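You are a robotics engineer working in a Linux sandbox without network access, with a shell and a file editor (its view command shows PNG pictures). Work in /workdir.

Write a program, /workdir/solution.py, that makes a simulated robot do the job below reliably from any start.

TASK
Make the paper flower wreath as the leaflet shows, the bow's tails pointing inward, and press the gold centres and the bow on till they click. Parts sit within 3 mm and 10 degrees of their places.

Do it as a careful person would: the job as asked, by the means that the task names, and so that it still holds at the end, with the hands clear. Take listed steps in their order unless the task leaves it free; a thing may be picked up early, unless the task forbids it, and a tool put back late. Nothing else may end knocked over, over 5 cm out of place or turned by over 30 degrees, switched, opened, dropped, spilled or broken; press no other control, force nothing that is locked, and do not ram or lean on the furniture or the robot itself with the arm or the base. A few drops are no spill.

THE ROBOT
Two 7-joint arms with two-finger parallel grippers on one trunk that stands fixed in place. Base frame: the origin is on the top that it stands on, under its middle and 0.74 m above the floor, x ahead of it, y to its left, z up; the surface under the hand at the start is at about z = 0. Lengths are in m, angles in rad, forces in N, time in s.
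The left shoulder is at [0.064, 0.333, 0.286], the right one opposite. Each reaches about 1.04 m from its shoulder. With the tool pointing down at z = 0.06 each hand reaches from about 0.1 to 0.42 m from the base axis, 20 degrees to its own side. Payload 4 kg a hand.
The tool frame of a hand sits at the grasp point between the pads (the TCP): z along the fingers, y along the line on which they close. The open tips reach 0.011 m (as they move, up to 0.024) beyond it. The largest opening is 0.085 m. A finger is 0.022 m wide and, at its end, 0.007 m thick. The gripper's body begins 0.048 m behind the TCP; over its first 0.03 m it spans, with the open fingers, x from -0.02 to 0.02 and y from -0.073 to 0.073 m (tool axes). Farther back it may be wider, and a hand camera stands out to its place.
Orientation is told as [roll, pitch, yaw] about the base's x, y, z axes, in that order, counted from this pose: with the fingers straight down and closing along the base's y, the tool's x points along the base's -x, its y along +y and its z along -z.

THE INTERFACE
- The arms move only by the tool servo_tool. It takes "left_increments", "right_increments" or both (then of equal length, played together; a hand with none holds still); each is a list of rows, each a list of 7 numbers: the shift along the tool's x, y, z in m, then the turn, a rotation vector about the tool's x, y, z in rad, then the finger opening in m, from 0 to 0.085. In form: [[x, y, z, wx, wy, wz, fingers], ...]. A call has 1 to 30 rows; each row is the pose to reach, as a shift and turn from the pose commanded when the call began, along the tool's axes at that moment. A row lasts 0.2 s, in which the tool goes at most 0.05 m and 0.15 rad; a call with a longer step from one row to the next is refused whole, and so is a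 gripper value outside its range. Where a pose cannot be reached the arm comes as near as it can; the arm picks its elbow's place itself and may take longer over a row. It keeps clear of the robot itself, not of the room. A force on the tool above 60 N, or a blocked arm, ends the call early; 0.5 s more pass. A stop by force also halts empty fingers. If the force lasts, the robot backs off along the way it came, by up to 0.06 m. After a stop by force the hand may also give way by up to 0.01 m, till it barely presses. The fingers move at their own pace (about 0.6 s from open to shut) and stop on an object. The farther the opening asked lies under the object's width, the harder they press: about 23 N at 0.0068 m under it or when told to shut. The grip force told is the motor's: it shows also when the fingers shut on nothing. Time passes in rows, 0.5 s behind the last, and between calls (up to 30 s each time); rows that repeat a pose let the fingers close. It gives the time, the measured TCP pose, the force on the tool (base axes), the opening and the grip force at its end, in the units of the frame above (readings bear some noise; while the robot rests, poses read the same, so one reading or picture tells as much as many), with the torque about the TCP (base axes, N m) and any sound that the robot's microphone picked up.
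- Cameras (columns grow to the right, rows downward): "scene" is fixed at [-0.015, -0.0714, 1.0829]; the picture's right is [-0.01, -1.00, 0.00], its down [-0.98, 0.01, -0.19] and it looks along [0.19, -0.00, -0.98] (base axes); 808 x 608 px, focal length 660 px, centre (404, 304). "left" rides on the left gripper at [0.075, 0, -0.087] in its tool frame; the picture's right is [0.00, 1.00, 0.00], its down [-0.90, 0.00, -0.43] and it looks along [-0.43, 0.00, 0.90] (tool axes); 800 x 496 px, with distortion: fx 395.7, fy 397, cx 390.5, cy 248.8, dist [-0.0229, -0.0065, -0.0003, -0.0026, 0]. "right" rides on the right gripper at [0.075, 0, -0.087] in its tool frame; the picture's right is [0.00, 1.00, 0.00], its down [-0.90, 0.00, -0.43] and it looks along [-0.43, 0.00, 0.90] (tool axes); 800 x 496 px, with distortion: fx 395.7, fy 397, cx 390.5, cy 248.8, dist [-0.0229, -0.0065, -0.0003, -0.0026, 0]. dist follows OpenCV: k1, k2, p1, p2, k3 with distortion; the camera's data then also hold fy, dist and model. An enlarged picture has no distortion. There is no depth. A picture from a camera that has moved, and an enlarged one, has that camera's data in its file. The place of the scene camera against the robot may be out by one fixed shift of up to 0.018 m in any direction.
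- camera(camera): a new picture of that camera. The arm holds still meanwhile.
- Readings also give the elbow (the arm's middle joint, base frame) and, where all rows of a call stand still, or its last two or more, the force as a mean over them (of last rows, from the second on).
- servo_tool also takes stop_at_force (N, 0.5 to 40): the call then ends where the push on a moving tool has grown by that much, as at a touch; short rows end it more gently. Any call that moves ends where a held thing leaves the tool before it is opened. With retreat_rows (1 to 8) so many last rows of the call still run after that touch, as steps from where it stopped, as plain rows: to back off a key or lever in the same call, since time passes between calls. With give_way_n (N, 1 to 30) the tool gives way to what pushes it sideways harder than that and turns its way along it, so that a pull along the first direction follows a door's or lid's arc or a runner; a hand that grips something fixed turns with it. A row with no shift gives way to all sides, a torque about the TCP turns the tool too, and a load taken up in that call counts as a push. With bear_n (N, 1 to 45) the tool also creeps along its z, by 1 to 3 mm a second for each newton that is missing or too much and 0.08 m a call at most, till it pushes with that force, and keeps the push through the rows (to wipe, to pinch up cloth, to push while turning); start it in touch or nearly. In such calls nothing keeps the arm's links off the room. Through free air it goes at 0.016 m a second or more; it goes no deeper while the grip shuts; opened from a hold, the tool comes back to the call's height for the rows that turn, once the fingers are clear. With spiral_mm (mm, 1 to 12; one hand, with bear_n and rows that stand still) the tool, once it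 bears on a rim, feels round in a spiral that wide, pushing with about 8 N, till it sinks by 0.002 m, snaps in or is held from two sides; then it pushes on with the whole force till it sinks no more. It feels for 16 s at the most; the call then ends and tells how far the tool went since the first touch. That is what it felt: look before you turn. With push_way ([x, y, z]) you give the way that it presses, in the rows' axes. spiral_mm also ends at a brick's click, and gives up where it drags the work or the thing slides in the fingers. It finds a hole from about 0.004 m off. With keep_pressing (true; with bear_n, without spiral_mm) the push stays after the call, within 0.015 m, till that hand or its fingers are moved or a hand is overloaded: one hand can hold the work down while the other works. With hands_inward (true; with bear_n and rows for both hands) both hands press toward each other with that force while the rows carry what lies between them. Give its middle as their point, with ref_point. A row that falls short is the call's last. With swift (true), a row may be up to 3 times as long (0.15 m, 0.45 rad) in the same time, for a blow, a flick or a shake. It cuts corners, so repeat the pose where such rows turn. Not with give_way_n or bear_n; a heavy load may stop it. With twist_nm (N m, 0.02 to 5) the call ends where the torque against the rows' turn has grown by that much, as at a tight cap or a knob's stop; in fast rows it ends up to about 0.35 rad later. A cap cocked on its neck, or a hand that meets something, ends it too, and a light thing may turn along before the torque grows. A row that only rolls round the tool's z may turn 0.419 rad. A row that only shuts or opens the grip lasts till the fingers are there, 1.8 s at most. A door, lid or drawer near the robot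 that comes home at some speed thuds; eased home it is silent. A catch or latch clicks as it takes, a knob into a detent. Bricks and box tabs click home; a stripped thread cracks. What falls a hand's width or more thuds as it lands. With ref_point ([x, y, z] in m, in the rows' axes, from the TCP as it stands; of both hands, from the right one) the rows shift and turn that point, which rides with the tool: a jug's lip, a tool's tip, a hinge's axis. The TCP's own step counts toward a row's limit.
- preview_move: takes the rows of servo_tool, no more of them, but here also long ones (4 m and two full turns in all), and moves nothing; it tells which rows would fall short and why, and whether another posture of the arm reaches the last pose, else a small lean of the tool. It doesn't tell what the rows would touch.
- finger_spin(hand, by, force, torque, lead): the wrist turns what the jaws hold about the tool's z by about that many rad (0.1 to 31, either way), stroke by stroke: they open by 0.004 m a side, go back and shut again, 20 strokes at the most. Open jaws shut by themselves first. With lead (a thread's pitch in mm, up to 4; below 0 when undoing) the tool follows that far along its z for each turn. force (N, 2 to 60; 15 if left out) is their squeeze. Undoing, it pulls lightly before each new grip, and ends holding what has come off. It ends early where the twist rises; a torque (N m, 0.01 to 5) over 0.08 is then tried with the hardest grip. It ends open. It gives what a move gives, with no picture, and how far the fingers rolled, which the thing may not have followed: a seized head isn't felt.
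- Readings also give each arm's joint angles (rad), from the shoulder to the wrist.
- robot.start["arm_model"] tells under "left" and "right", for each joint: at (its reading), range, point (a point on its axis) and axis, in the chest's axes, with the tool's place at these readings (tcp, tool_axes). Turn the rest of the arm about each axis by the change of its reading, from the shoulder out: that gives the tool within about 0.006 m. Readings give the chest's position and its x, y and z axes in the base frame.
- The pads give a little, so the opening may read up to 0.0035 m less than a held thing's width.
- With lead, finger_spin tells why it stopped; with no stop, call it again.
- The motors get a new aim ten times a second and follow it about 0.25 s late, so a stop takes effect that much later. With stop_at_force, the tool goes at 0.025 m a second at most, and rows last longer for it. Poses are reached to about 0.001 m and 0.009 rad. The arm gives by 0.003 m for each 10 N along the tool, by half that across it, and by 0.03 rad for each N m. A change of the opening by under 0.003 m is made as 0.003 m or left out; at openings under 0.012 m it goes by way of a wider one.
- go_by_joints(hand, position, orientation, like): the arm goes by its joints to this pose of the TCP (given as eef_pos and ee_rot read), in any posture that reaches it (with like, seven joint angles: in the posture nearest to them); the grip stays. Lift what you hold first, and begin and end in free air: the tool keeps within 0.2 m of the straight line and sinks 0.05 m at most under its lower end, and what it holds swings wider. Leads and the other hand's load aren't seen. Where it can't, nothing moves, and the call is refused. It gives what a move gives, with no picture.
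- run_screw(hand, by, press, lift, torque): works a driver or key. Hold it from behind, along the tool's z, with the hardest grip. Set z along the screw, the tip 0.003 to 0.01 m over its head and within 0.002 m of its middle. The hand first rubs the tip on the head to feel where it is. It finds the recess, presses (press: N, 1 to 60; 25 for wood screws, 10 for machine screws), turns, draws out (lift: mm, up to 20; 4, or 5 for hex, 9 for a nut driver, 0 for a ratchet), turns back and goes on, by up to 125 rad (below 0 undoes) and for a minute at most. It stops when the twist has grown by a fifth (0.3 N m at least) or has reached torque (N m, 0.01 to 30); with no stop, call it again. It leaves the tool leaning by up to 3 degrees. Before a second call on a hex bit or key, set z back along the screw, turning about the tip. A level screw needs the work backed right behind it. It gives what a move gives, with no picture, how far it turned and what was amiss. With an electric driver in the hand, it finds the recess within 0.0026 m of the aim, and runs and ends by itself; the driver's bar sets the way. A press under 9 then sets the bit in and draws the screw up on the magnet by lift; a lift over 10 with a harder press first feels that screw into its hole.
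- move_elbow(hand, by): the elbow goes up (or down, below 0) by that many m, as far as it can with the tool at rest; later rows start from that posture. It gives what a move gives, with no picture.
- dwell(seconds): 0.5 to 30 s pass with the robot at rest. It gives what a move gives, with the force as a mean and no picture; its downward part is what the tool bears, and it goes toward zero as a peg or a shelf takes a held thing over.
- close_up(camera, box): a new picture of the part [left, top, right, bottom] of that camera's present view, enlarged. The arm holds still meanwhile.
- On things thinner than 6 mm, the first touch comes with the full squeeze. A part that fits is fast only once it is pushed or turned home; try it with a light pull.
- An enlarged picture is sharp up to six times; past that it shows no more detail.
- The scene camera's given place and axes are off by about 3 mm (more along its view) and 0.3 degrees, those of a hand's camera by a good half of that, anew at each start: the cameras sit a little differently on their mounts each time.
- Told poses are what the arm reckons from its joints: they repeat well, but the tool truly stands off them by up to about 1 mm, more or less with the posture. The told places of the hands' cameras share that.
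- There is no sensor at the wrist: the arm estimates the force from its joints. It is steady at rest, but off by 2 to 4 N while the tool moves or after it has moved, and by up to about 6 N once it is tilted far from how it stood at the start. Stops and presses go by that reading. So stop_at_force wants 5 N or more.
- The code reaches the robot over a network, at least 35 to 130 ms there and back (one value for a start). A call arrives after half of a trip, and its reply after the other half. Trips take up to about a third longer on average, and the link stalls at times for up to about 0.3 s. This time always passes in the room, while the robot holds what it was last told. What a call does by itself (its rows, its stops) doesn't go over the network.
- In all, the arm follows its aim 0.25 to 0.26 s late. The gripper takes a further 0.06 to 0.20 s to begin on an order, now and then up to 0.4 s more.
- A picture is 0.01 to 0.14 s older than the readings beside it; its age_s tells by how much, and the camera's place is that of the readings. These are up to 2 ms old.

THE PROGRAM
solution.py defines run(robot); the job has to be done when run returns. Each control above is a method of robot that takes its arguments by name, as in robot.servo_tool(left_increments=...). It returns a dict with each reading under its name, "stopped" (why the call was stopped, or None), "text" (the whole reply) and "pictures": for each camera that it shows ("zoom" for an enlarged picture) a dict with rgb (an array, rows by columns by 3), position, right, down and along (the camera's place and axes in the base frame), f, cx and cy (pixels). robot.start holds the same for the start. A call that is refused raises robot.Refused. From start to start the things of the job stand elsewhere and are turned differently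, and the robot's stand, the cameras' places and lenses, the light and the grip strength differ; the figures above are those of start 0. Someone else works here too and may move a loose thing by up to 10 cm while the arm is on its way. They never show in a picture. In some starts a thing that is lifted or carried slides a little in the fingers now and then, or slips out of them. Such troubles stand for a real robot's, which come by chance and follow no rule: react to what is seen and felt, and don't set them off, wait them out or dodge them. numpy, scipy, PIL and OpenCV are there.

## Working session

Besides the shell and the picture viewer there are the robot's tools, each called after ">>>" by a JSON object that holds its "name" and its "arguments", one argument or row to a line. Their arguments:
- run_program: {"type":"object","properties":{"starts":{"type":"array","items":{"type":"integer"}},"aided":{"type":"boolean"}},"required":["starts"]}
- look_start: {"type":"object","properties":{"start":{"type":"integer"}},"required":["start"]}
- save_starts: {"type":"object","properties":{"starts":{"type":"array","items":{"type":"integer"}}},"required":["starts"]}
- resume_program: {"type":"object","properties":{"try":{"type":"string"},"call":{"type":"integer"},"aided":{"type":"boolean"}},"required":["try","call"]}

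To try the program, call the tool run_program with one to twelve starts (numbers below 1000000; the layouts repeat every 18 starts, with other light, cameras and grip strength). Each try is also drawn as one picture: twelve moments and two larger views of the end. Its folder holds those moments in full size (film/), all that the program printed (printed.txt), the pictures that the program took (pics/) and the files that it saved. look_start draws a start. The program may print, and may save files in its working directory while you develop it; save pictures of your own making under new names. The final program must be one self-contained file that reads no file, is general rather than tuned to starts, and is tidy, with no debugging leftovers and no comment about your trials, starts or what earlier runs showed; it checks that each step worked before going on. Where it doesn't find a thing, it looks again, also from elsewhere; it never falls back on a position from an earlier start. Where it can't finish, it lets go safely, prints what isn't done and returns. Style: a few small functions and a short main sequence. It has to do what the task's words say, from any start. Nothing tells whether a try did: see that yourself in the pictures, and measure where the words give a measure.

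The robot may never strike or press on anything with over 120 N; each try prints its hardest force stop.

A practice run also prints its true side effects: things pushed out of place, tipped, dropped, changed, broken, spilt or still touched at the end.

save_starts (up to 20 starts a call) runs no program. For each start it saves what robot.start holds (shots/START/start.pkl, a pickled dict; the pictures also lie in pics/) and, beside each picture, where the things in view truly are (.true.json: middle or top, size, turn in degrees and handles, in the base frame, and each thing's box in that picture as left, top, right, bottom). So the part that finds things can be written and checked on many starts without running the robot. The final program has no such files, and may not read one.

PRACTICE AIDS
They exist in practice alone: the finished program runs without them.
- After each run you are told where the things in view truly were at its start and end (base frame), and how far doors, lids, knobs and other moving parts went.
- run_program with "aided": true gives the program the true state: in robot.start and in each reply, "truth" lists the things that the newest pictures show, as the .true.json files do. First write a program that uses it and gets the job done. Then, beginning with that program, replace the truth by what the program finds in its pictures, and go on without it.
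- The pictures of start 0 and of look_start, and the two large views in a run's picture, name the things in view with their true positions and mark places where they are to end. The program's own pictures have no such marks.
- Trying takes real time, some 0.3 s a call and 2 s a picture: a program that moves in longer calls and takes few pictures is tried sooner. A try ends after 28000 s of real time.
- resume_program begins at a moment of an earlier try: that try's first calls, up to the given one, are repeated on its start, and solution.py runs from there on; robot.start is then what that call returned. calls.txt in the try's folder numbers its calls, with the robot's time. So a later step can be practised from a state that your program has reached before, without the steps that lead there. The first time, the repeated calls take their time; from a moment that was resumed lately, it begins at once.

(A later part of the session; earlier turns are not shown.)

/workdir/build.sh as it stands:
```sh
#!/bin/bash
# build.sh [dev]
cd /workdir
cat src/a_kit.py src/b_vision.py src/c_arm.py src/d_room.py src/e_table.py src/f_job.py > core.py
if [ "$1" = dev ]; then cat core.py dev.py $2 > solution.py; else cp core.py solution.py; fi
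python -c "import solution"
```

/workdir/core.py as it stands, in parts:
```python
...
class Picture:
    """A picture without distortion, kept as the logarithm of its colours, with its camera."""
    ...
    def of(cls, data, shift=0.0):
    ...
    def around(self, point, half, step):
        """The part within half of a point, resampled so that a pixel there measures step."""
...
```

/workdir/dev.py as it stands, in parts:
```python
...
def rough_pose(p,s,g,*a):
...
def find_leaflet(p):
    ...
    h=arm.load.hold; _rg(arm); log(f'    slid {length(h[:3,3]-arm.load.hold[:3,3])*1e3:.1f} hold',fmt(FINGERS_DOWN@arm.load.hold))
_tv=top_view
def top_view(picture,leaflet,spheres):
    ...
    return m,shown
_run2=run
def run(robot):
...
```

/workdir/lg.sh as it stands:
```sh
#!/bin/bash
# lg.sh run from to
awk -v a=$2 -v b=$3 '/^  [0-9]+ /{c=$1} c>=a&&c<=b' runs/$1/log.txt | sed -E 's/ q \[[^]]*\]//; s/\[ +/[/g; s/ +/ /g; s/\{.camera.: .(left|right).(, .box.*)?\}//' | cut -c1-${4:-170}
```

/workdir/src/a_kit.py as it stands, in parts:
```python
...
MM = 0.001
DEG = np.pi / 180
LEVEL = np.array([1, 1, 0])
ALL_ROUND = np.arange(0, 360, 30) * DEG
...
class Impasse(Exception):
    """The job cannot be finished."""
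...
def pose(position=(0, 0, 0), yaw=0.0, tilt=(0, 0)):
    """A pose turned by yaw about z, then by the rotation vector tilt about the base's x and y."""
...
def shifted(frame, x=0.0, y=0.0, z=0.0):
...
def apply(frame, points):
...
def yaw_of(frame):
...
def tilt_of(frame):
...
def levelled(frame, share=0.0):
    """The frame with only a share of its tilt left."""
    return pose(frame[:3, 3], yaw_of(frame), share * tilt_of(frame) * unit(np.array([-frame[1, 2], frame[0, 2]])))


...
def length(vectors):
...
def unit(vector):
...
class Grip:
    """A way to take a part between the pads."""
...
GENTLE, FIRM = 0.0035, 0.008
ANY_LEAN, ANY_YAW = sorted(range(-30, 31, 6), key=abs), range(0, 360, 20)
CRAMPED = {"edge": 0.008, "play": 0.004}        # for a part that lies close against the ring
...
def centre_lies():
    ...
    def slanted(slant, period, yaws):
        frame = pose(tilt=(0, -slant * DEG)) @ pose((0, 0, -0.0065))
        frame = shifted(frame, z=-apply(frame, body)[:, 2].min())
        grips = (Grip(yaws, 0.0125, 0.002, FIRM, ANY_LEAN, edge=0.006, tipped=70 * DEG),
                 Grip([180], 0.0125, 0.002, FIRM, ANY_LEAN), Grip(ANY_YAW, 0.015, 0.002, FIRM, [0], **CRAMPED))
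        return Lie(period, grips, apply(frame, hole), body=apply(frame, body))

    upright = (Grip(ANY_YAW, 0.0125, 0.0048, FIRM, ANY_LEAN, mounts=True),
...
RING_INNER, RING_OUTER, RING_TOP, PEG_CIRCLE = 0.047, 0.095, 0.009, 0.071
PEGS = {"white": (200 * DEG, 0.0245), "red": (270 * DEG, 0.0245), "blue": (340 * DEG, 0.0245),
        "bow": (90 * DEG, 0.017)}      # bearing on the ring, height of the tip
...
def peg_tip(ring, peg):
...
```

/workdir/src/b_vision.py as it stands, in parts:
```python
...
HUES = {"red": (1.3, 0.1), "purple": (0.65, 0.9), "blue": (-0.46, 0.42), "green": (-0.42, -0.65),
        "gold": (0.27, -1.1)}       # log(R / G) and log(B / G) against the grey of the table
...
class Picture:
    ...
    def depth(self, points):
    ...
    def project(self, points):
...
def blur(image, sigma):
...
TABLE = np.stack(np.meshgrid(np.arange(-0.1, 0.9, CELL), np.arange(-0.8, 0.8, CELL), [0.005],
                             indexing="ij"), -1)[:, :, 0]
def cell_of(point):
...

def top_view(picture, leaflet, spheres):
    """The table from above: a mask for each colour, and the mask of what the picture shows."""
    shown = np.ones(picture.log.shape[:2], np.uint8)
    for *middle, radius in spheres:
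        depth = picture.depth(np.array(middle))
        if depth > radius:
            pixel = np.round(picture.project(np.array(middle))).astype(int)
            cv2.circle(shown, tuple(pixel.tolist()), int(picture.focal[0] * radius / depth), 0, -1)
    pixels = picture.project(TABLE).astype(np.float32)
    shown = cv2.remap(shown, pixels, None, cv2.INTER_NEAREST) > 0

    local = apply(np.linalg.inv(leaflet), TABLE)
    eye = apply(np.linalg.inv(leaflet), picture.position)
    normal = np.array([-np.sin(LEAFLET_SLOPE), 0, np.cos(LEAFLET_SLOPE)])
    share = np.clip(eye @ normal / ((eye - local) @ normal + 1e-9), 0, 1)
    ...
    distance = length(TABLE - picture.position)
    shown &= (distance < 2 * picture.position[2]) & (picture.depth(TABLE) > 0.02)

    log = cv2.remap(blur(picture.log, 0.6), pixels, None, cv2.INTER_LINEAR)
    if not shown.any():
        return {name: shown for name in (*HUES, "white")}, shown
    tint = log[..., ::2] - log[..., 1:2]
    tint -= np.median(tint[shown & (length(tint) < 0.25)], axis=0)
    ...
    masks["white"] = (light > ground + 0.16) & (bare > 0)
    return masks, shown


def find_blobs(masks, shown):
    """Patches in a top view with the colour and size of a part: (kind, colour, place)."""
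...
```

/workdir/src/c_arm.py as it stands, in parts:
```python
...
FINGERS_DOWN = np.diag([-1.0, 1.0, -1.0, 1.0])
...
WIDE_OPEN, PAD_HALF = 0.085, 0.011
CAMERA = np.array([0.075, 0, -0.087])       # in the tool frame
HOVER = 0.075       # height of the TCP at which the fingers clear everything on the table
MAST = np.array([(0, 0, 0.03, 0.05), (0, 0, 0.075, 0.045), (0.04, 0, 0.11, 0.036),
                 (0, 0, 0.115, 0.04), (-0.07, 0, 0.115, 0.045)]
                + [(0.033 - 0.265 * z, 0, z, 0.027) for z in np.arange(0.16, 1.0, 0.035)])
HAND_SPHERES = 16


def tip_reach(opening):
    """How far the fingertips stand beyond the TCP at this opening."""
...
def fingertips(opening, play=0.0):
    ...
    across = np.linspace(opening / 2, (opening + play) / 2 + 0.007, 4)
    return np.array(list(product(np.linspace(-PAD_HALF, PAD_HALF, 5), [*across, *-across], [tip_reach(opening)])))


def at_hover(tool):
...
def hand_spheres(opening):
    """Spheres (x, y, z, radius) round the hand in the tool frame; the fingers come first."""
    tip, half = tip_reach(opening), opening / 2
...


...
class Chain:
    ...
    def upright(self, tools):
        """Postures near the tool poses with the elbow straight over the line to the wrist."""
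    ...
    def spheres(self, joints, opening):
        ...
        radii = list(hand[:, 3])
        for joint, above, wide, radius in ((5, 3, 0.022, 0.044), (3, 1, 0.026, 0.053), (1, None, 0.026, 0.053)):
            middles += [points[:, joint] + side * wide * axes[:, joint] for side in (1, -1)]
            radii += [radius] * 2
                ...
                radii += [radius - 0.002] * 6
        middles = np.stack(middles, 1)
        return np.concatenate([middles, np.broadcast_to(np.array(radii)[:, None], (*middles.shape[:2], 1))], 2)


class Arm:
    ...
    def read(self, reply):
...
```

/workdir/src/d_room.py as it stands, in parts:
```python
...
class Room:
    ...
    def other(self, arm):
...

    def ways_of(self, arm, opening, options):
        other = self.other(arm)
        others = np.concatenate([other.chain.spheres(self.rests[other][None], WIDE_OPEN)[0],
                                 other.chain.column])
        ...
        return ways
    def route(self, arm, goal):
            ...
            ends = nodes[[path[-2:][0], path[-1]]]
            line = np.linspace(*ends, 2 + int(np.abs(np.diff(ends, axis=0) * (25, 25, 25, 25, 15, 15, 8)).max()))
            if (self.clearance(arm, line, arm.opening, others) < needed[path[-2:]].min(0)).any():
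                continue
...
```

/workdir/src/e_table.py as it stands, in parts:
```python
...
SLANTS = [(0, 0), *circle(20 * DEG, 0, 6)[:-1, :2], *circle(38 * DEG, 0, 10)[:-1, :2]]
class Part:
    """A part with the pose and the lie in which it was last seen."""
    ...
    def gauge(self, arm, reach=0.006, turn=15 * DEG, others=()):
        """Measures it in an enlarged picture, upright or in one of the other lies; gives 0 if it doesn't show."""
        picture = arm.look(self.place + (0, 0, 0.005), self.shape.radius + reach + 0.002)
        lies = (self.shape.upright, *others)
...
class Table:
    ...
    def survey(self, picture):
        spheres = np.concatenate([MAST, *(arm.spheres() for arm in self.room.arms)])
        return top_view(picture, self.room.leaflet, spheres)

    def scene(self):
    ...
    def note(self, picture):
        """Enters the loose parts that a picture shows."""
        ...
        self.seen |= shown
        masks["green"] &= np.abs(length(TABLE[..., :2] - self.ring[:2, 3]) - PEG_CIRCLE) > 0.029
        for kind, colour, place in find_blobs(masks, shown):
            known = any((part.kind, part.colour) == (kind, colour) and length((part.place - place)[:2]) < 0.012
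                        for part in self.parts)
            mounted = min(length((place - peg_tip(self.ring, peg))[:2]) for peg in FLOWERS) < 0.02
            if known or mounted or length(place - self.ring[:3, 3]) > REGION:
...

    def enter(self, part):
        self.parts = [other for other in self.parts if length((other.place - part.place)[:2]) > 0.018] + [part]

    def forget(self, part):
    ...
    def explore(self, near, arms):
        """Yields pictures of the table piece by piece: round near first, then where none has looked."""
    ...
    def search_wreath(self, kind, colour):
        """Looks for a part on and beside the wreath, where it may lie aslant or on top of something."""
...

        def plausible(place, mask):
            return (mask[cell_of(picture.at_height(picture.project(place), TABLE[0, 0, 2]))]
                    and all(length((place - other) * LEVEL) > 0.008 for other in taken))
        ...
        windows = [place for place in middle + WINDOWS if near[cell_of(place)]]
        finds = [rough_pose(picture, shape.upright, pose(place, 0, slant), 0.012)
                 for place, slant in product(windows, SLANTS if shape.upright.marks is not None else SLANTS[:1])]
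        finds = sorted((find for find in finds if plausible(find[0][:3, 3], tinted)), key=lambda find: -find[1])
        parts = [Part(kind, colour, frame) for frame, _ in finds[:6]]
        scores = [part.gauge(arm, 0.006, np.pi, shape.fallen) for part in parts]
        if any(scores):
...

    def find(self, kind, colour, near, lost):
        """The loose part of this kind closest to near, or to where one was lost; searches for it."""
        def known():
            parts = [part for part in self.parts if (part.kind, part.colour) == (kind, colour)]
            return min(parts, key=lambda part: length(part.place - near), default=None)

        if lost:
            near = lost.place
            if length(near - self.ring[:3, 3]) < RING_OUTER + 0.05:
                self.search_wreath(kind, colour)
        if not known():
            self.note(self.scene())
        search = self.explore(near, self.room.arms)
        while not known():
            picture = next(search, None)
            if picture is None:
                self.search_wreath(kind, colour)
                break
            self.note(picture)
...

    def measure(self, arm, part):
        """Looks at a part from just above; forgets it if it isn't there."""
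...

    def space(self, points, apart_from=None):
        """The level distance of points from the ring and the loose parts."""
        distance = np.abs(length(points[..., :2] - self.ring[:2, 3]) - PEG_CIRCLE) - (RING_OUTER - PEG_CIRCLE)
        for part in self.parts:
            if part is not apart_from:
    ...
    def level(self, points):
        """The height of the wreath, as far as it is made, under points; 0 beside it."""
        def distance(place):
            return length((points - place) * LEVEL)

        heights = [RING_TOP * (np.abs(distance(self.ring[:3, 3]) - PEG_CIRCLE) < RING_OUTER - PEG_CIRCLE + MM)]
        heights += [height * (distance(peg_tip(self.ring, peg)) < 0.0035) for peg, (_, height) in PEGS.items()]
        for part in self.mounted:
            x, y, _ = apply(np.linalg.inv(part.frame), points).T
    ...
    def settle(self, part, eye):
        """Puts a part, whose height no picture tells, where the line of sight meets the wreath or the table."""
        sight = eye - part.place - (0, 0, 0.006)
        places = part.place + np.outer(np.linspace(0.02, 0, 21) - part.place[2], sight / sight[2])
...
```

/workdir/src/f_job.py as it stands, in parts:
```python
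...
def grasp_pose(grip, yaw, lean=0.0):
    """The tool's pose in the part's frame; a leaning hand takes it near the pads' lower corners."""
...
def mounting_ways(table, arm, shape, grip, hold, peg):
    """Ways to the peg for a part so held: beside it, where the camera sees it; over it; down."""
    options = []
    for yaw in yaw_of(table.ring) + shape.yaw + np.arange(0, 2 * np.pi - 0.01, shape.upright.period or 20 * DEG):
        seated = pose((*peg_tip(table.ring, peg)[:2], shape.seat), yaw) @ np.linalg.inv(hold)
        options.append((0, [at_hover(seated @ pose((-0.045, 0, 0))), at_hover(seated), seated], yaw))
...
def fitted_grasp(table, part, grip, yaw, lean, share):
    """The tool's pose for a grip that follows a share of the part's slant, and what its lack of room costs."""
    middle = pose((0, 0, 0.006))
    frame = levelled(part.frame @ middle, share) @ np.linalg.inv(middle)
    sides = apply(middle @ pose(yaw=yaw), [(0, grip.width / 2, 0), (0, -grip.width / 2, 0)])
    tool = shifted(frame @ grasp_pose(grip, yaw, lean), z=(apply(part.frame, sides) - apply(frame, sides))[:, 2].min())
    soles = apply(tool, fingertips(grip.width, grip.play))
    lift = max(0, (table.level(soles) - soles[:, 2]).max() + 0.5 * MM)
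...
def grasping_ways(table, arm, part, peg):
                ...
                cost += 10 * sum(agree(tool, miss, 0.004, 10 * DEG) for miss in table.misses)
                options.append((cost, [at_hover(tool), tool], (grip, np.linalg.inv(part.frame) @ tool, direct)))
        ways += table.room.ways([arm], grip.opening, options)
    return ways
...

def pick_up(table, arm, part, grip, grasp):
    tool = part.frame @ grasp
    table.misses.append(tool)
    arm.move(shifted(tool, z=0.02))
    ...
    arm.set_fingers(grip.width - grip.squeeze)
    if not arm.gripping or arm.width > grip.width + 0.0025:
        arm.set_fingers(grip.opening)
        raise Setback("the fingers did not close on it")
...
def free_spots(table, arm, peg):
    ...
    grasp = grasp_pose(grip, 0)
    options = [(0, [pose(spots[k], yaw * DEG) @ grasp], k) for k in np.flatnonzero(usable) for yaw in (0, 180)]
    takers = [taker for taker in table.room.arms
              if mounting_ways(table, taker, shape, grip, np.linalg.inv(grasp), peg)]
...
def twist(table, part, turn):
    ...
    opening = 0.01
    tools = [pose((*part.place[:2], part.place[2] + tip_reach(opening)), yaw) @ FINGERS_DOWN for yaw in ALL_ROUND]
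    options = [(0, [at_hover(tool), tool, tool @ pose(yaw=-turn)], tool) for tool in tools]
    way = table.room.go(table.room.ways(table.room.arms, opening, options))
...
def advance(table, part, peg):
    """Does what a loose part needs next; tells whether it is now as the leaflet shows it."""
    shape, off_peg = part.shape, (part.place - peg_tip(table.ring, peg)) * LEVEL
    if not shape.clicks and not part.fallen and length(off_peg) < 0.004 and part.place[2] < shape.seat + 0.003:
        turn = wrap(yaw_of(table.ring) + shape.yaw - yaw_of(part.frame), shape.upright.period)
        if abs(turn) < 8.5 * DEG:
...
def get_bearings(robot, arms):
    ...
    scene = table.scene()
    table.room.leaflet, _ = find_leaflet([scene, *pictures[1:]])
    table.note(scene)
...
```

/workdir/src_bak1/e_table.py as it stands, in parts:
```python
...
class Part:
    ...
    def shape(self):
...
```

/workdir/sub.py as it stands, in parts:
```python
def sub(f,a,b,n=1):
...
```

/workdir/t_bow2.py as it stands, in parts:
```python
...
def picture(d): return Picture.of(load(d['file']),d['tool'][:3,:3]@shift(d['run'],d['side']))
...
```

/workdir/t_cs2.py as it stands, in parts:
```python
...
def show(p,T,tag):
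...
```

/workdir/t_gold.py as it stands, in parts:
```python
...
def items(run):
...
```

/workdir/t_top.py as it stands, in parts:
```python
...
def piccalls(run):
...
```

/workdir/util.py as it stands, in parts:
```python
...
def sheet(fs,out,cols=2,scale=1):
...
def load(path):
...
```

```bash
cd /workdir; python - <<'E'
from sub import sub
# --- kit
sub('a_kit.py','''    return pose(frame[:3, 3], yaw_of(frame), share * tilt_of(frame) * unit(np.array([-frame[1, 2], frame[0, 2]])))
''','''    axis = unit(np.array([-frame[1, 2], frame[0, 2]]))
    return pose(frame[:3, 3], yaw_of(frame), share * tilt_of(frame) * axis)
''')
sub('a_kit.py','''                 Grip([180], 0.0125, 0.002, FIRM, ANY_LEAN), Grip(ANY_YAW, 0.015, 0.002, FIRM, [0], **CRAMPED))
''','''                 Grip([180], 0.0125, 0.002, FIRM, ANY_LEAN),
                 Grip(ANY_YAW, 0.015, 0.002, FIRM, [0], **CRAMPED))
''')
# --- arm
sub('c_arm.py','''CAMERA = np.array([0.075, 0, -0.087])       # in the tool frame
''','')
sub('c_arm.py','''    return np.array(list(product(np.linspace(-PAD_HALF, PAD_HALF, 5), [*across, *-across], [tip_reach(opening)])))
''','''    along = np.linspace(-PAD_HALF, PAD_HALF, 5)
    return np.array(list(product(along, [*across, *-across], [tip_reach(opening)])))
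''')
sub('c_arm.py','''        for joint, above, wide, radius in ((5, 3, 0.022, 0.044), (3, 1, 0.026, 0.053), (1, None, 0.026, 0.053)):
''','''        for joint, above, wide, radius in LINKS:
''')
sub('c_arm.py','''HAND_SPHERES = 16
''','''HAND_SPHERES = 16
# Wrist, elbow and shoulder: the joint, the joint at the link's other end, half width and radius.
LINKS = (5, 3, 0.022, 0.044), (3, 1, 0.026, 0.053), (1, None, 0.026, 0.053)
''')
sub('c_arm.py','''        middles = np.stack(middles, 1)
        return np.concatenate([middles, np.broadcast_to(np.array(radii)[:, None], (*middles.shape[:2], 1))], 2)
''','''        return np.dstack([np.stack(middles, 1), np.tile(radii, (len(joints), 1))])
''')
sub('c_arm.py','''MAST = np.array([(0, 0, 0.03, 0.05),''','''# Spheres (x, y, z, radius) round the mast that carries the scene camera.
MAST = np.array([(0, 0, 0.03, 0.05),''')
sub('c_arm.py','''    """Spheres (x, y, z, radius) round the hand''','''    """Spheres round the hand''')
# --- room
sub('d_room.py','''            line = np.linspace(*ends, 2 + int(np.abs(np.diff(ends, axis=0) * (25, 25, 25, 25, 15, 15, 8)).max()))
''','''            line = np.linspace(*ends, 2 + int((np.ptp(ends, axis=0) * (25, 25, 25, 25, 15, 15, 8)).max()))
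''')
sub('d_room.py','''    def ways_of(self, arm, opening, options):
''','''    def ways_of(self, arm, opening, options):
        """The ways of one arm, with the elbow upright or swung to either side."""
''')
# --- table
sub('e_table.py','''        """Measures it in an enlarged picture, upright or in one of the other lies; gives 0 if it doesn't show."""
''','''        """Measures it in an enlarged picture, upright or in other lies; gives 0 if it doesn't show."""
''')
sub('e_table.py','''            known = any((part.kind, part.colour) == (kind, colour) and length((part.place - place)[:2]) < 0.012
                        for part in self.parts)
''','''            known = any(length((part.place - place)[:2]) < 0.012 for part in self.loose(kind, colour))
''')
sub('e_table.py','''    def enter(self, part):
        self.parts = [other for other in self.parts if length((other.place - part.place)[:2]) > 0.018] + [part]
''','''    def loose(self, kind, colour):
        return [part for part in self.parts if (part.kind, part.colour) == (kind, colour)]

    def enter(self, part):
        self.parts = [other for other in self.parts if length((other.place - part.place)[:2]) > 0.018]
        self.parts.append(part)
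''')
sub('e_table.py','''        finds = [rough_pose(picture, shape.upright, pose(place, 0, slant), 0.012)
                 for place, slant in product(windows, SLANTS if shape.upright.marks is not None else SLANTS[:1])]
        finds = sorted((find for find in finds if plausible(find[0][:3, 3], tinted)), key=lambda find: -find[1])
        parts = [Part(kind, colour, frame) for frame, _ in finds[:6]]
''','''        slants = SLANTS[:1] if shape.upright.marks is None else SLANTS
        finds = sorted((rough_pose(picture, shape.upright, pose(place, 0, slant), 0.012)
                        for place, slant in product(windows, slants)), key=lambda find: -find[1])
        parts = [Part(kind, colour, frame) for frame, _ in finds if plausible(frame[:3, 3])][:6]
''')
sub('e_table.py','''        def plausible(place, mask):
            return (mask[cell_of(''','''        def plausible(place):
            return (tinted[cell_of(''')
s=open('src/e_table.py').read(); a=s.index('    def find(self'); b=s.index('    def measure(')
s=s[:a]+'''    def find(self, kind, colour, near, lost):
        """The loose part of this kind closest to near, or to where one was lost; searches for it."""
        if lost:
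            near = lost.place
            if length(near - self.ring[:3, 3]) < RING_OUTER + 0.05:
                self.search_wreath(kind, colour)
        if not self.loose(kind, colour):
            self.note(self.scene())
        search = self.explore(near, self.room.arms)
        while not self.loose(kind, colour) and (picture := next(search, None)):
            self.note(picture)
        if not self.loose(kind, colour):
            self.search_wreath(kind, colour)
        if not self.loose(kind, colour):
            raise Impasse(f"the {colour} {kind} is nowhere to be seen")
        return min(self.loose(kind, colour), key=lambda part: length(part.place - near))

'''+s[b:]
open('src/e_table.py','w').write(s)
sub('e_table.py','''        heights = [RING_TOP * (np.abs(distance(self.ring[:3, 3]) - PEG_CIRCLE) < RING_OUTER - PEG_CIRCLE + MM)]
        heights += [height * (distance(peg_tip(self.ring, peg)) < 0.0035) for peg, (_, height) in PEGS.items()]
''','''        tips = [peg_tip(self.ring, peg) for peg in PEGS]
        heights = [tip[2] * (length((points - tip) * LEVEL) < 0.0035) for tip in tips]
        heights.append(RING_TOP * (self.off_ring(points) < MM))
''')
sub('e_table.py','''        def distance(place):
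            return length((points - place) * LEVEL)

''','')
sub('e_table.py','''    def space(self, points, apart_from=None):
        """The level distance of points from the ring and the loose parts."""
        distance = np.abs(length(points[..., :2] - self.ring[:2, 3]) - PEG_CIRCLE) - (RING_OUTER - PEG_CIRCLE)
''','''    def off_ring(self, points):
        radius = length(points[..., :2] - self.ring[:2, 3])
        return np.maximum(radius - RING_OUTER, RING_INNER - radius)

    def space(self, points, apart_from=None):
        """The level distance of points from the ring and the loose parts."""
        distance = self.off_ring(points)
''')
sub('e_table.py','''np.abs(length(TABLE[..., :2] - self.ring[:2, 3]) - PEG_CIRCLE) > 0.029''','''self.off_ring(TABLE) > 0.005''')
sub('e_table.py','''        """Puts a part, whose height no picture tells, where the line of sight meets the wreath or the table."""
''','''        """Puts a part whose height no picture tells where the line of sight meets wreath or table."""
''')
# --- job
sub('f_job.py','''    options = []
    for yaw in yaw_of(table.ring) + shape.yaw + np.arange(0, 2 * np.pi - 0.01, shape.upright.period or 20 * DEG):
''','''    options, turns = [], np.arange(0, 359 * DEG, shape.upright.period or 20 * DEG)
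    for yaw in yaw_of(table.ring) + shape.yaw + turns:
''')
sub('f_job.py','''    """The tool's pose for a grip that follows a share of the part's slant, and what its lack of room costs."""
''','''    """The tool's pose for a grip that follows a share of the part's slant, and how cramped it is."""
''')
sub('f_job.py','''    tool = shifted(frame @ grasp_pose(grip, yaw, lean), z=(apply(part.frame, sides) - apply(frame, sides))[:, 2].min())
''','''    lower_side = (apply(part.frame, sides) - apply(frame, sides))[:, 2].min()
    tool = shifted(frame @ grasp_pose(grip, yaw, lean), z=lower_side)
''')
sub('f_job.py','''                options.append((cost, [at_hover(tool), tool], (grip, np.linalg.inv(part.frame) @ tool, direct)))
''','''                grasp = np.linalg.inv(part.frame) @ tool
                options.append((cost, [at_hover(tool), tool], (grip, grasp, direct)))
''')
sub('f_job.py','''    options = [(0, [pose(spots[k], yaw * DEG) @ grasp], k) for k in np.flatnonzero(usable) for yaw in (0, 180)]
''','''    options = [(0, [pose(spots[k], yaw) @ grasp], k) for k in np.flatnonzero(usable) for yaw in (0, np.pi)]
''')
sub('f_job.py','''    tools = [pose((*part.place[:2], part.place[2] + tip_reach(opening)), yaw) @ FINGERS_DOWN for yaw in ALL_ROUND]
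''','''    tools = [pose(part.place + (0, 0, tip_reach(opening)), yaw) @ FINGERS_DOWN for yaw in ALL_ROUND]
''')
sub('f_job.py','''    shape, off_peg = part.shape, (part.place - peg_tip(table.ring, peg)) * LEVEL
    if not shape.clicks and not part.fallen and length(off_peg) < 0.004 and part.place[2] < shape.seat + 0.003:
''','''    shape, off_peg = part.shape, length((part.place - peg_tip(table.ring, peg)) * LEVEL)
    if not shape.clicks and not part.fallen and off_peg < 0.004 and part.place[2] < shape.seat + 0.003:
''')
sub('f_job.py','''def pick_up(table, arm, part, grip, grasp):
''','''def pick_up(table, arm, part, grip, grasp):
    """Lowers the open fingers round a part, grips it, checks its width and lifts it."""
''')
sub('f_job.py','''    if not arm.gripping or arm.width > grip.width + 0.0025:
''','''    if not arm.gripping or not -0.0045 < arm.width - grip.width < 0.0025:
''')
sub('f_job.py','''find_leaflet([scene, *pictures[1:]])''','''find_leaflet([scene, *pictures])''')
# --- vision
sub('b_vision.py','''def top_view(picture, leaflet, spheres):
    """The table from above: a mask for each colour, and the mask of what the picture shows."""
    shown = np.ones''','''def table_shown(picture, leaflet, spheres):
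    """The cells of the table that a picture shows well, past the leaflet and the robot's spheres."""
    shown = np.ones''')
sub('b_vision.py','''    pixels = picture.project(TABLE).astype(np.float32)
    shown = cv2.remap(shown, pixels, None, cv2.INTER_NEAREST) > 0
''','''    shown = cv2.remap(shown, picture.project(TABLE).astype(np.float32), None, cv2.INTER_NEAREST) > 0
''')
sub('b_vision.py','''    shown &= (distance < 2 * picture.position[2]) & (picture.depth(TABLE) > 0.02)

    log = cv2.remap(blur(picture.log, 0.6), pixels, None, cv2.INTER_LINEAR)
    if not shown.any():
        return {name: shown for name in (*HUES, "white")}, shown
''','''    return shown & (distance < 2 * picture.position[2]) & (picture.depth(TABLE) > 0.02)


def top_view(picture, shown):
    """The shown cells of the table, seen from above: a mask for each colour."""
    if not shown.any():
        return {name: shown for name in (*HUES, "white")}
    log = cv2.remap(blur(picture.log, 0.6), picture.project(TABLE).astype(np.float32), None, cv2.INTER_LINEAR)
''')
sub('b_vision.py','''    return masks, shown


def find_blobs''','''    return masks


def find_blobs''')
sub('e_table.py','''        spheres = np.concatenate([MAST, *(arm.spheres() for arm in self.room.arms)])
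        return top_view(picture, self.room.leaflet, spheres)
''','''        """The colour masks of a picture's top view, and the mask of what it shows."""
        spheres = np.concatenate([MAST, *(arm.spheres() for arm in self.room.arms)])
        shown = table_shown(picture, self.room.leaflet, spheres)
        return top_view(picture, shown), shown
''')
s=open('dev.py').read(); a=s.index('_tv=top_view'); b=s.index('_run2=run'); open('dev.py','w').write(s[:a]+s[b:])
E
./build.sh; awk 'length>110{print FILENAME":"FNR": "$0}' src/*.py; wc -l solution.py; python t_room.py | head -3; timeout 300 python t_plan.py 10 2>&1 | tail -4 | cut -c1-200
```

```text
1476 solution.py
small 0.03 [0, 0, 0, 0, 0, 0, 0, 0, 0, 0, 0]
small 0.027 [0, 0, 0, 0, 0, 0, 0, 0, 0, 0, 0]
small 0.112 [0, 0, 0, 0, 0, 0, 0, 0, 0, 0, 0]
10 cpu 15 swings 65 t 506 [[-0.0, 0.0], [0.6, 0.0]] | l | r* R0 l | l | l | r L15 | l | r* l | l | r* l | r* t12 R3 l | l | r 
```

```bash
cd /workdir; cat > x8.py <<'E'

# experiment: the leaflet does not show at first
_fl3=find_leaflet; _k=[0]
def find_leaflet(p):
    _k[0]+=1; f,s=_fl3(p)
    return f,(0 if _k[0]<3 else s)
E
./build.sh dev x8.py
```

```text
(no output)
```

>>> {"name": "run_program", "arguments": {
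  "starts": [48,49,50,51,52,53],
  "aided": true
}}

```text
start 48: the program ran to its end; ended at 530 s after 340 calls; force stops 0; side effects: none; picture: runs/032_start48/film.png
truly, at the start (base frame, m): wreath ring middle [0.277, 0.092, 0.012], turned -88.0 degrees; leaf rosette middle [0.065, 0.211, 0.005], turned -68.0 degrees; large white flower middle [0.358, -0.149, 0.004], turned 146.0 degrees; small white flower middle [0.264, 0.299, 0.003], turned -146.0 degrees; leaf rosette middle [0.078, -0.095, 0.005], turned -167.0 degrees; large red flower middle [0.408, 0.334, 0.004], turned -2.0 degrees; small red flower middle [0.142, -0.17, 0.003], turned 42.0 degrees; leaf rosette middle [0.16, 0.269, 0.005], turned 75.0 degrees; large blue flower middle [0.324, -0.059, 0.004], turned 154.0 degrees; small blue flower middle [0.298, 0.46, 0.003], turned 18.0 degrees; gold flower centre middle [0.139, 0.177, 0.006], turned -114.0 degrees; gold flower centre middle [0.325, 0.256, 0.006], turned 18.0 degrees; gold flower centre middle [0.251, -0.096, 0.006], turned 76.0 degrees; purple paper bow middle [0.243, -0.05, 0.006], turned -1.0 degrees; wreath leaflet middle [0.556, 0.082, 0.133], turned -89.0 degrees
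truly, at the end (base frame, m): wreath ring middle [0.276, 0.092, 0.012], turned -88.0 degrees; leaf rosette middle [0.205, 0.089, 0.014], turned -88.0 degrees; large white flower middle [0.249, 0.157, 0.016], turned -116.0 degrees; small white flower middle [0.25, 0.158, 0.018], turned -148.0 degrees; leaf rosette middle [0.255, 0.024, 0.014], turned -148.0 degrees; large red flower middle [0.206, 0.088, 0.016], turned -57.0 degrees; small red flower middle [0.205, 0.089, 0.018], turned 92.0 degrees; leaf rosette middle [0.249, 0.158, 0.014], turned 32.0 degrees; large blue flower middle [0.255, 0.024, 0.016], turned 123.0 degrees; small blue flower middle [0.255, 0.025, 0.018], turned -88.0 degrees; gold flower centre middle [0.249, 0.158, 0.025], turned -121.0 degrees; gold flower centre middle [0.255, 0.024, 0.025], turned -70.0 degrees; gold flower centre middle [0.206, 0.089, 0.025], turned 129.0 degrees; purple paper bow middle [0.339, 0.095, 0.015], turned -88.0 degrees
[339] The wreath is done.
VERDICT 13 [1.8 2.  0. ]

start 49: the program ran to its end; ended at 375 s after 200 calls; force stops 0; side effects: none; picture: runs/032_start49/film.png
truly, at the start (base frame, m): wreath ring middle [0.27, -0.02, 0.012], turned -90.0 degrees; leaf rosette middle [0.24, 0.151, 0.005], turned -156.0 degrees; large white flower middle [0.301, -0.36, 0.004], turned -35.0 degrees; small white flower middle [0.425, 0.264, 0.003], turned -6.0 degrees; leaf rosette middle [0.246, -0.224, 0.005], turned -76.0 degrees; large red flower middle [0.341, -0.199, 0.004], turned 13.0 degrees; small red flower middle [0.096, 0.002, 0.003], turned -24.0 degrees; leaf rosette middle [0.037, 0.174, 0.005], turned -95.0 degrees; large blue flower middle [0.192, -0.304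, 0.004], turned 5.0 degrees; small blue flower middle [0.407, 0.075, 0.003], turned -46.0 degrees; gold flower centre middle [0.329, 0.161, 0.006], turned 105.0 degrees; gold flower centre middle [0.306, 0.202, 0.006], turned 166.0 degrees; gold flower centre middle [0.46, -0.276, 0.006], turned 21.0 degrees; purple paper bow middle [0.141, -0.176, 0.006], turned -40.0 degrees; wreath leaflet middle [0.551, -0.02, 0.133], turned -90.0 degrees
truly, at the end (base frame, m): wreath ring middle [0.27, -0.02, 0.012], turned -90.0 degrees; leaf rosette middle [0.245, 0.047, 0.014], turned -150.0 degrees; large white flower middle [0.301, -0.36, 0.004], turned -35.0 degrees; small white flower middle [0.425, 0.264, 0.003], turned -6.0 degrees; leaf rosette middle [0.246, -0.087, 0.014], turned -90.0 degrees; large red flower middle [0.341, -0.199, 0.004], turned 13.0 degrees; small red flower middle [0.096, 0.002, 0.003], turned -24.0 degrees; leaf rosette middle [0.199, -0.02, 0.014], turned -90.0 degrees; large blue flower middle [0.192, -0.304, 0.004], turned 5.0 degrees; small blue flower middle [0.407, 0.075, 0.003], turned -46.0 degrees; gold flower centre middle [0.329, 0.161, 0.006], turned 105.0 degrees; gold flower centre middle [0.306, 0.202, 0.006], turned 166.0 degrees; gold flower centre middle [0.46, -0.276, 0.006], turned 21.0 degrees; purple paper bow middle [0.141, -0.176, 0.006], turned -40.0 degrees; wreath leaflet middle [0.551, -0.02, 0.133], turned -90.0 degrees
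[51] Trouble with the green leaf: the part left the fingers.
[106] Trouble with the white large: it is not where it was seen.
[199] Stopped: the white large is nowhere to be seen.
[199] Not done: the white large on the white peg.
[199] Not done: the red large on the red peg.
[199] Not done: the blue large on the blue peg.
[199] Not done: the white small on the white peg.
[199] Not done: the red small on the red peg.
[199] Not done: the blue small on the blue peg.
[199] Not done: the gold centre on the white peg.
[199] Not done: the gold centre on the red peg.
[199] Not done: the gold centre on the blue peg.
[199] Not done: the purple bow on the bow peg.
VERDICT 13 [285.9  50.   19. ]

start 50: the program ran to its end; ended at 535 s after 346 calls; force stops 0; side effects: none; picture: runs/032_start50/film.png
truly, at the start (base frame, m): wreath ring middle [0.353, -0.126, 0.012], turned -92.0 degrees; leaf rosette middle [0.145, 0.195, 0.005], turned 40.0 degrees; large white flower middle [0.176, -0.428, 0.004], turned -166.0 degrees; small white flower middle [0.169, 0.025, 0.003], turned 94.0 degrees; leaf rosette middle [0.251, -0.293, 0.005], turned 75.0 degrees; large red flower middle [0.449, 0.053, 0.004], turned -88.0 degrees; small red flower middle [0.432, -0.297, 0.003], turned -166.0 degrees; leaf rosette middle [0.414, 0.224, 0.005], turned -49.0 degrees; large blue flower middle [0.172, -0.172, 0.004], turned -121.0 degrees; small blue flower middle [0.305, 0.078, 0.003], turned 12.0 degrees; gold flower centre middle [0.159, -0.084, 0.006], turned 56.0 degrees; gold flower centre middle [0.22, 0.023, 0.006], turned -180.0 degrees; gold flower centre middle [0.114, -0.231, 0.006], turned -12.0 degrees; purple paper bow middle [0.351, -0.349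, 0.006], turned 32.0 degrees; wreath leaflet middle [0.604, -0.102, 0.133], turned -92.0 degrees
truly, at the end (base frame, m): wreath ring middle [0.353, -0.126, 0.012], turned -92.0 degrees; leaf rosette middle [0.282, -0.124, 0.014], turned -31.0 degrees; large white flower middle [0.331, -0.059, 0.016], turned -119.0 degrees; small white flower middle [0.331, -0.059, 0.018], turned 89.0 degrees; leaf rosette middle [0.331, -0.059, 0.014], turned 89.0 degrees; large red flower middle [0.283, -0.125, 0.016], turned -120.0 degrees; small red flower middle [0.283, -0.125, 0.018], turned -91.0 degrees; leaf rosette middle [0.327, -0.192, 0.014], turned -91.0 degrees; large blue flower middle [0.327, -0.193, 0.016], turned -119.0 degrees; small blue flower middle [0.328, -0.193, 0.018], turned -31.0 degrees; gold flower centre middle [0.282, -0.125, 0.025], turned 44.0 degrees; gold flower centre middle [0.331, -0.059, 0.025], turned 169.0 degrees; gold flower centre middle [0.327, -0.193, 0.025], turned -2.0 degrees; purple paper bow middle [0.416, -0.128, 0.015], turned -91.0 degrees
[345] The wreath is done.
VERDICT 13 [2. 3. 0.]

start 51: the program ran to its end; ended at 506 s after 330 calls; force stops 0; side effects: none; picture: runs/032_start51/film.png
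truly, at the start (base frame, m): wreath ring middle [0.369, 0.093, 0.012], turned 99.0 degrees; leaf rosette middle [0.342, 0.475, 0.005], turned -148.0 degrees; large white flower middle [0.417, -0.063, 0.004], turned -53.0 degrees; small white flower middle [0.331, 0.297, 0.003], turned -125.0 degrees; leaf rosette middle [0.152, -0.077, 0.005], turned -177.0 degrees; large red flower middle [0.194, 0.291, 0.004], turned 31.0 degrees; small red flower middle [0.434, -0.152, 0.003], turned -171.0 degrees; leaf rosette middle [0.397, 0.384, 0.005], turned -118.0 degrees; large blue flower middle [0.292, -0.299, 0.004], turned 56.0 degrees; small blue flower middle [0.08, 0.139, 0.003], turned -27.0 degrees; gold flower centre middle [0.216, -0.033, 0.006], turned -161.0 degrees; gold flower centre middle [0.198, 0.174, 0.006], turned 3.0 degrees; gold flower centre middle [0.338, -0.174, 0.006], turned 66.0 degrees; purple paper bow middle [0.364, -0.223, 0.006], turned 9.0 degrees; wreath leaflet middle [0.601, 0.08, 0.133], turned -90.0 degrees
truly, at the end (base frame, m): wreath ring middle [0.369, 0.094, 0.012], turned 99.0 degrees; leaf rosette middle [0.383, 0.164, 0.014], turned 159.0 degrees; large white flower middle [0.403, 0.031, 0.016], turned -51.0 degrees; small white flower middle [0.403, 0.032, 0.018], turned -141.0 degrees; leaf rosette middle [0.403, 0.031, 0.014], turned -141.0 degrees; large red flower middle [0.439, 0.105, 0.016], turned -51.0 degrees; small red flower middle [0.439, 0.105, 0.018], turned -81.0 degrees; leaf rosette middle [0.439, 0.104, 0.014], turned -141.0 degrees; large blue flower middle [0.383, 0.164, 0.016], turned 129.0 degrees; small blue flower middle [0.383, 0.164, 0.018], turned -80.0 degrees; gold flower centre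 middle [0.403, 0.032, 0.025], turned -162.0 degrees; gold flower centre middle [0.383, 0.164, 0.025], turned -18.0 degrees; gold flower centre middle [0.439, 0.105, 0.025], turned 85.0 degrees; purple paper bow middle [0.307, 0.084, 0.015], turned 99.0 degrees
[329] The wreath is done.
VERDICT 13 [1.1 1.  0. ]

start 52: the program ran to its end; ended at 523 s after 331 calls; force stops 0; side effects: none; picture: runs/032_start52/film.png
truly, at the start (base frame, m): wreath ring middle [0.32, -0.07, 0.012], turned -90.0 degrees; leaf rosette middle [0.44, 0.095, 0.005], turned -95.0 degrees; large white flower middle [0.461, -0.132, 0.004], turned 78.0 degrees; small white flower middle [0.309, 0.197, 0.003], turned -129.0 degrees; leaf rosette middle [0.521, -0.366, 0.005], turned -121.0 degrees; large red flower middle [0.226, 0.13, 0.004], turned -72.0 degrees; small red flower middle [0.218, -0.286, 0.003], turned 106.0 degrees; leaf rosette middle [0.116, 0.186, 0.005], turned -174.0 degrees; large blue flower middle [0.332, -0.379, 0.004], turned -84.0 degrees; small blue flower middle [0.302, 0.305, 0.003], turned 90.0 degrees; gold flower centre middle [0.191, 0.012, 0.006], turned -126.0 degrees; gold flower centre middle [0.46, -0.032, 0.006], turned 22.0 degrees; gold flower centre middle [0.182, -0.154, 0.006], turned 38.0 degrees; purple paper bow middle [0.382, -0.208, 0.006], turned 177.0 degrees; wreath leaflet middle [0.601, -0.07, 0.133], turned -90.0 degrees
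truly, at the end (base frame, m): wreath ring middle [0.319, -0.071, 0.012], turned -90.0 degrees; leaf rosette middle [0.295, -0.004, 0.014], turned -90.0 degrees; large white flower middle [0.295, -0.004, 0.016], turned 61.0 degrees; small white flower middle [0.295, -0.004, 0.018], turned -151.0 degrees; leaf rosette middle [0.295, -0.138, 0.014], turned -90.0 degrees; large red flower middle [0.248, -0.071, 0.016], turned -59.0 degrees; small red flower middle [0.249, -0.071, 0.018], turned 149.0 degrees; leaf rosette middle [0.248, -0.071, 0.014], turned 151.0 degrees; large blue flower middle [0.295, -0.137, 0.016], turned 1.0 degrees; small blue flower middle [0.295, -0.138, 0.018], turned 30.0 degrees; gold flower centre middle [0.295, -0.004, 0.025], turned -136.0 degrees; gold flower centre middle [0.295, -0.138, 0.025], turned 10.0 degrees; gold flower centre middle [0.248, -0.071, 0.025], turned 47.0 degrees; purple paper bow middle [0.382, -0.071, 0.015], turned -90.0 degrees
[330] The wreath is done.
VERDICT 13 [1. 1. 0.]

start 53: the program ran to its end; ended at 511 s after 333 calls; force stops 0; side effects: none; picture: runs/032_start53/film.png
truly, at the start (base frame, m): wreath ring middle [0.293, -0.078, 0.012], turned -94.0 degrees; leaf rosette middle [0.112, 0.044, 0.005], turned -19.0 degrees; large white flower middle [0.441, -0.369, 0.004], turned 118.0 degrees; small white flower middle [0.335, 0.174, 0.003], turned -122.0 degrees; leaf rosette middle [0.194, -0.265, 0.005], turned -51.0 degrees; large red flower middle [0.341, 0.083, 0.004], turned -72.0 degrees; small red flower middle [0.369, -0.283, 0.003], turned -70.0 degrees; leaf rosette middle [0.053, 0.137, 0.005], turned 130.0 degrees; large blue flower middle [0.234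, -0.358, 0.004], turned 104.0 degrees; small blue flower middle [0.204, 0.251, 0.003], turned -60.0 degrees; gold flower centre middle [0.284, 0.12, 0.006], turned 147.0 degrees; gold flower centre middle [0.196, 0.146, 0.006], turned 169.0 degrees; gold flower centre middle [0.333, -0.216, 0.006], turned -2.0 degrees; purple paper bow middle [0.096, -0.119, 0.006], turned -74.0 degrees; wreath leaflet middle [0.556, -0.072, 0.133], turned -91.0 degrees
truly, at the end (base frame, m): wreath ring middle [0.293, -0.078, 0.012], turned -94.0 degrees; leaf rosette middle [0.274, -0.009, 0.014], turned -34.0 degrees; large white flower middle [0.274, -0.009, 0.016], turned -123.0 degrees; small white flower middle [0.274, -0.009, 0.018], turned -154.0 degrees; leaf rosette middle [0.223, -0.072, 0.014], turned -33.0 degrees; large red flower middle [0.222, -0.072, 0.016], turned -63.0 degrees; small red flower middle [0.222, -0.072, 0.018], turned -34.0 degrees; leaf rosette middle [0.264, -0.142, 0.014], turned 26.0 degrees; large blue flower middle [0.264, -0.142, 0.016], turned 177.0 degrees; small blue flower middle [0.264, -0.143, 0.018], turned -154.0 degrees; gold flower centre middle [0.274, -0.009, 0.025], turned 133.0 degrees; gold flower centre middle [0.264, -0.142, 0.025], turned 114.0 degrees; gold flower centre middle [0.222, -0.072, 0.025], turned 24.0 degrees; purple paper bow middle [0.355, -0.082, 0.015], turned -94.0 degrees
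[279] Trouble with the gold centre: it is not where it was seen.
[332] The wreath is done.
VERDICT 13 [1.3 1.  0. ]
```

```bash
cd /workdir; ./lg.sh 032_start49 98 112 170 | cut -c1-190; grep -n "rough (\(29\|30\|31\)[0-9]\.[0-9],-3[4-7]" runs/032_start49/log.txt | cut -c1-140; python - <<'E'
from t_top import *
pc=piccalls('032_start49'); P=np.array([0.301,-0.36,0.004]); ims=[]
for c,f in pc.items():
    d=load(f); p=Picture.of(d); u=p.project(P)
    if p.depth(P)>0.05 and 0<u[0]<d['rgb'].shape[1] and 0<u[1]<d['rgb'].shape[0]:
        v=p.around(P,0.07,0.0006); im=np.clip(np.exp(v.log)-8,0,255).astype(np.uint8)[...,::-1].copy(); cv2.putText(im,str(c),(3,14),0,0.5,(0,0,255)); ims.append(im)
sheet(ims[:18],'v/a.png',6)
E
```

```text
 98 t176 se l [244.6 -86.8 74.8] [-0.8 0.2 149.9] w 58.9 g 0.0 F [-0.6, 0.5, -0.3] 
 99 close_up 
 rough (244.2,-86.7,9.0) yaw -30.0 tilt 0.0 -> (244.9,-87.2,9.0) yaw -30.0 tilt 0.0 0.78
 exact (244.7,-87.0,8.9) yaw -30.2 tilt 0.2 1.0
=== STEP ('large', 'white', 'white') ['rela342,-197', 'resm99,2', 'pubo149,-168', 'blsm407,74', 'blla194,-301', 'goce460,-273', 'goce330,159', 'goce307,200', 'whsm425,261
 100 t179 go l [409.1 104.1 258.1] [-0.6 0.2 165.3] w 58.9 g 0.0 F [0.4, -0.5, 0.5] 
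 101 t182 go l [359.4 329.3 420.2] [0. 0. -179.9] w 58.9 g 0.0 F [-0.4, -0.5, -0.8] 
 102 t183 se r [358.6 -354.6 419.8] [0. -0.1 175. ] w 58.9 g 0.1 F [1.6, 3.0, -0.6] 
 103 t185 go r [383.5 -372. 222.4] [4.3 -4.3 -157.8] w 58.9 g 0.1 F [2.0, 1.5, 2.0] 
 104 t188 go r [301.6 -356.8 75.5] [-0.1 -6.2 -126.1] w 58.9 g 0.1 F [2.0, 1.2, 1.0] 
 way right cost 5.8 clear [118.789 48.035 128.578] width 0.048 direct False
 105 camera 
 rough (191.0,-305.2,0.0) yaw 0.0 tilt 0.0 -> (198.8,-296.3,0.0) yaw -18.0 tilt 0.0 0.21
 rough (301.9,-356.7,0.0) yaw 24.0 tilt 0.0 -> (301.4,-359.9,0.0) yaw 24.0 tilt 0.0 0.44
 106 close_up 
 rough (301.4,-359.9,0.0) yaw 24.0 tilt 0.0 -> (301.1,-360.4,0.0) yaw 24.0 tilt 0.0 0.51
 exact (301.0,-360.1,0.8) yaw 25.4 tilt 4.9 0.0
 rough (301.4,-359.9,0.0) yaw 24.0 tilt 0.0 -> (302.7,-358.1,0.0) yaw 27.0 tilt 0.0 0.36
!! Trouble with the white large: it is not where it was seen.
 107 camera {'camera': 'scene'}
 108 t192 go r [302.1 -358. 240.6] [0.2 0. -150.2] w 58.9 g 0.1 F [0.0, 0.4, -1.2] 
 way right cost 0.2 clear [217.801 39.979 140.804] 
 109 camera 
 rough (191.2,-306.9,0.0) yaw 0.0 tilt 0.0 -> (194.2,-315.3,0.0) yaw -24.0 tilt 0.0 0.16
 110 t194 go r [410.4 -297.7 240.2] [0.1 -0.2 -150.1] w 58.9 g 0.0 F [-0.4, -1.1, 0.9] 
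 way right cost 0.1 clear [110.379 56.322 256.466] 
 111 camera 
 112 t197 go r [358.6 -355.4 420.1] [0.2 0.2 174.9] w 58.9 g 0.1 F [1.3, 0.6, -2.1] 
40:    rough (303.0,-357.0,0.0) yaw 0.0 tilt 0.0 -> (301.9,-356.7,0.0) yaw 24.0 tilt 0.0 0.51
194:    rough (301.9,-356.7,0.0) yaw 24.0 tilt 0.0 -> (301.4,-359.9,0.0) yaw 24.0 tilt 0.0 0.44
196:    rough (301.4,-359.9,0.0) yaw 24.0 tilt 0.0 -> (301.1,-360.4,0.0) yaw 24.0 tilt 0.0 0.51
198:    rough (301.4,-359.9,0.0) yaw 24.0 tilt 0.0 -> (302.7,-358.1,0.0) yaw 27.0 tilt 0.0 0.36
```

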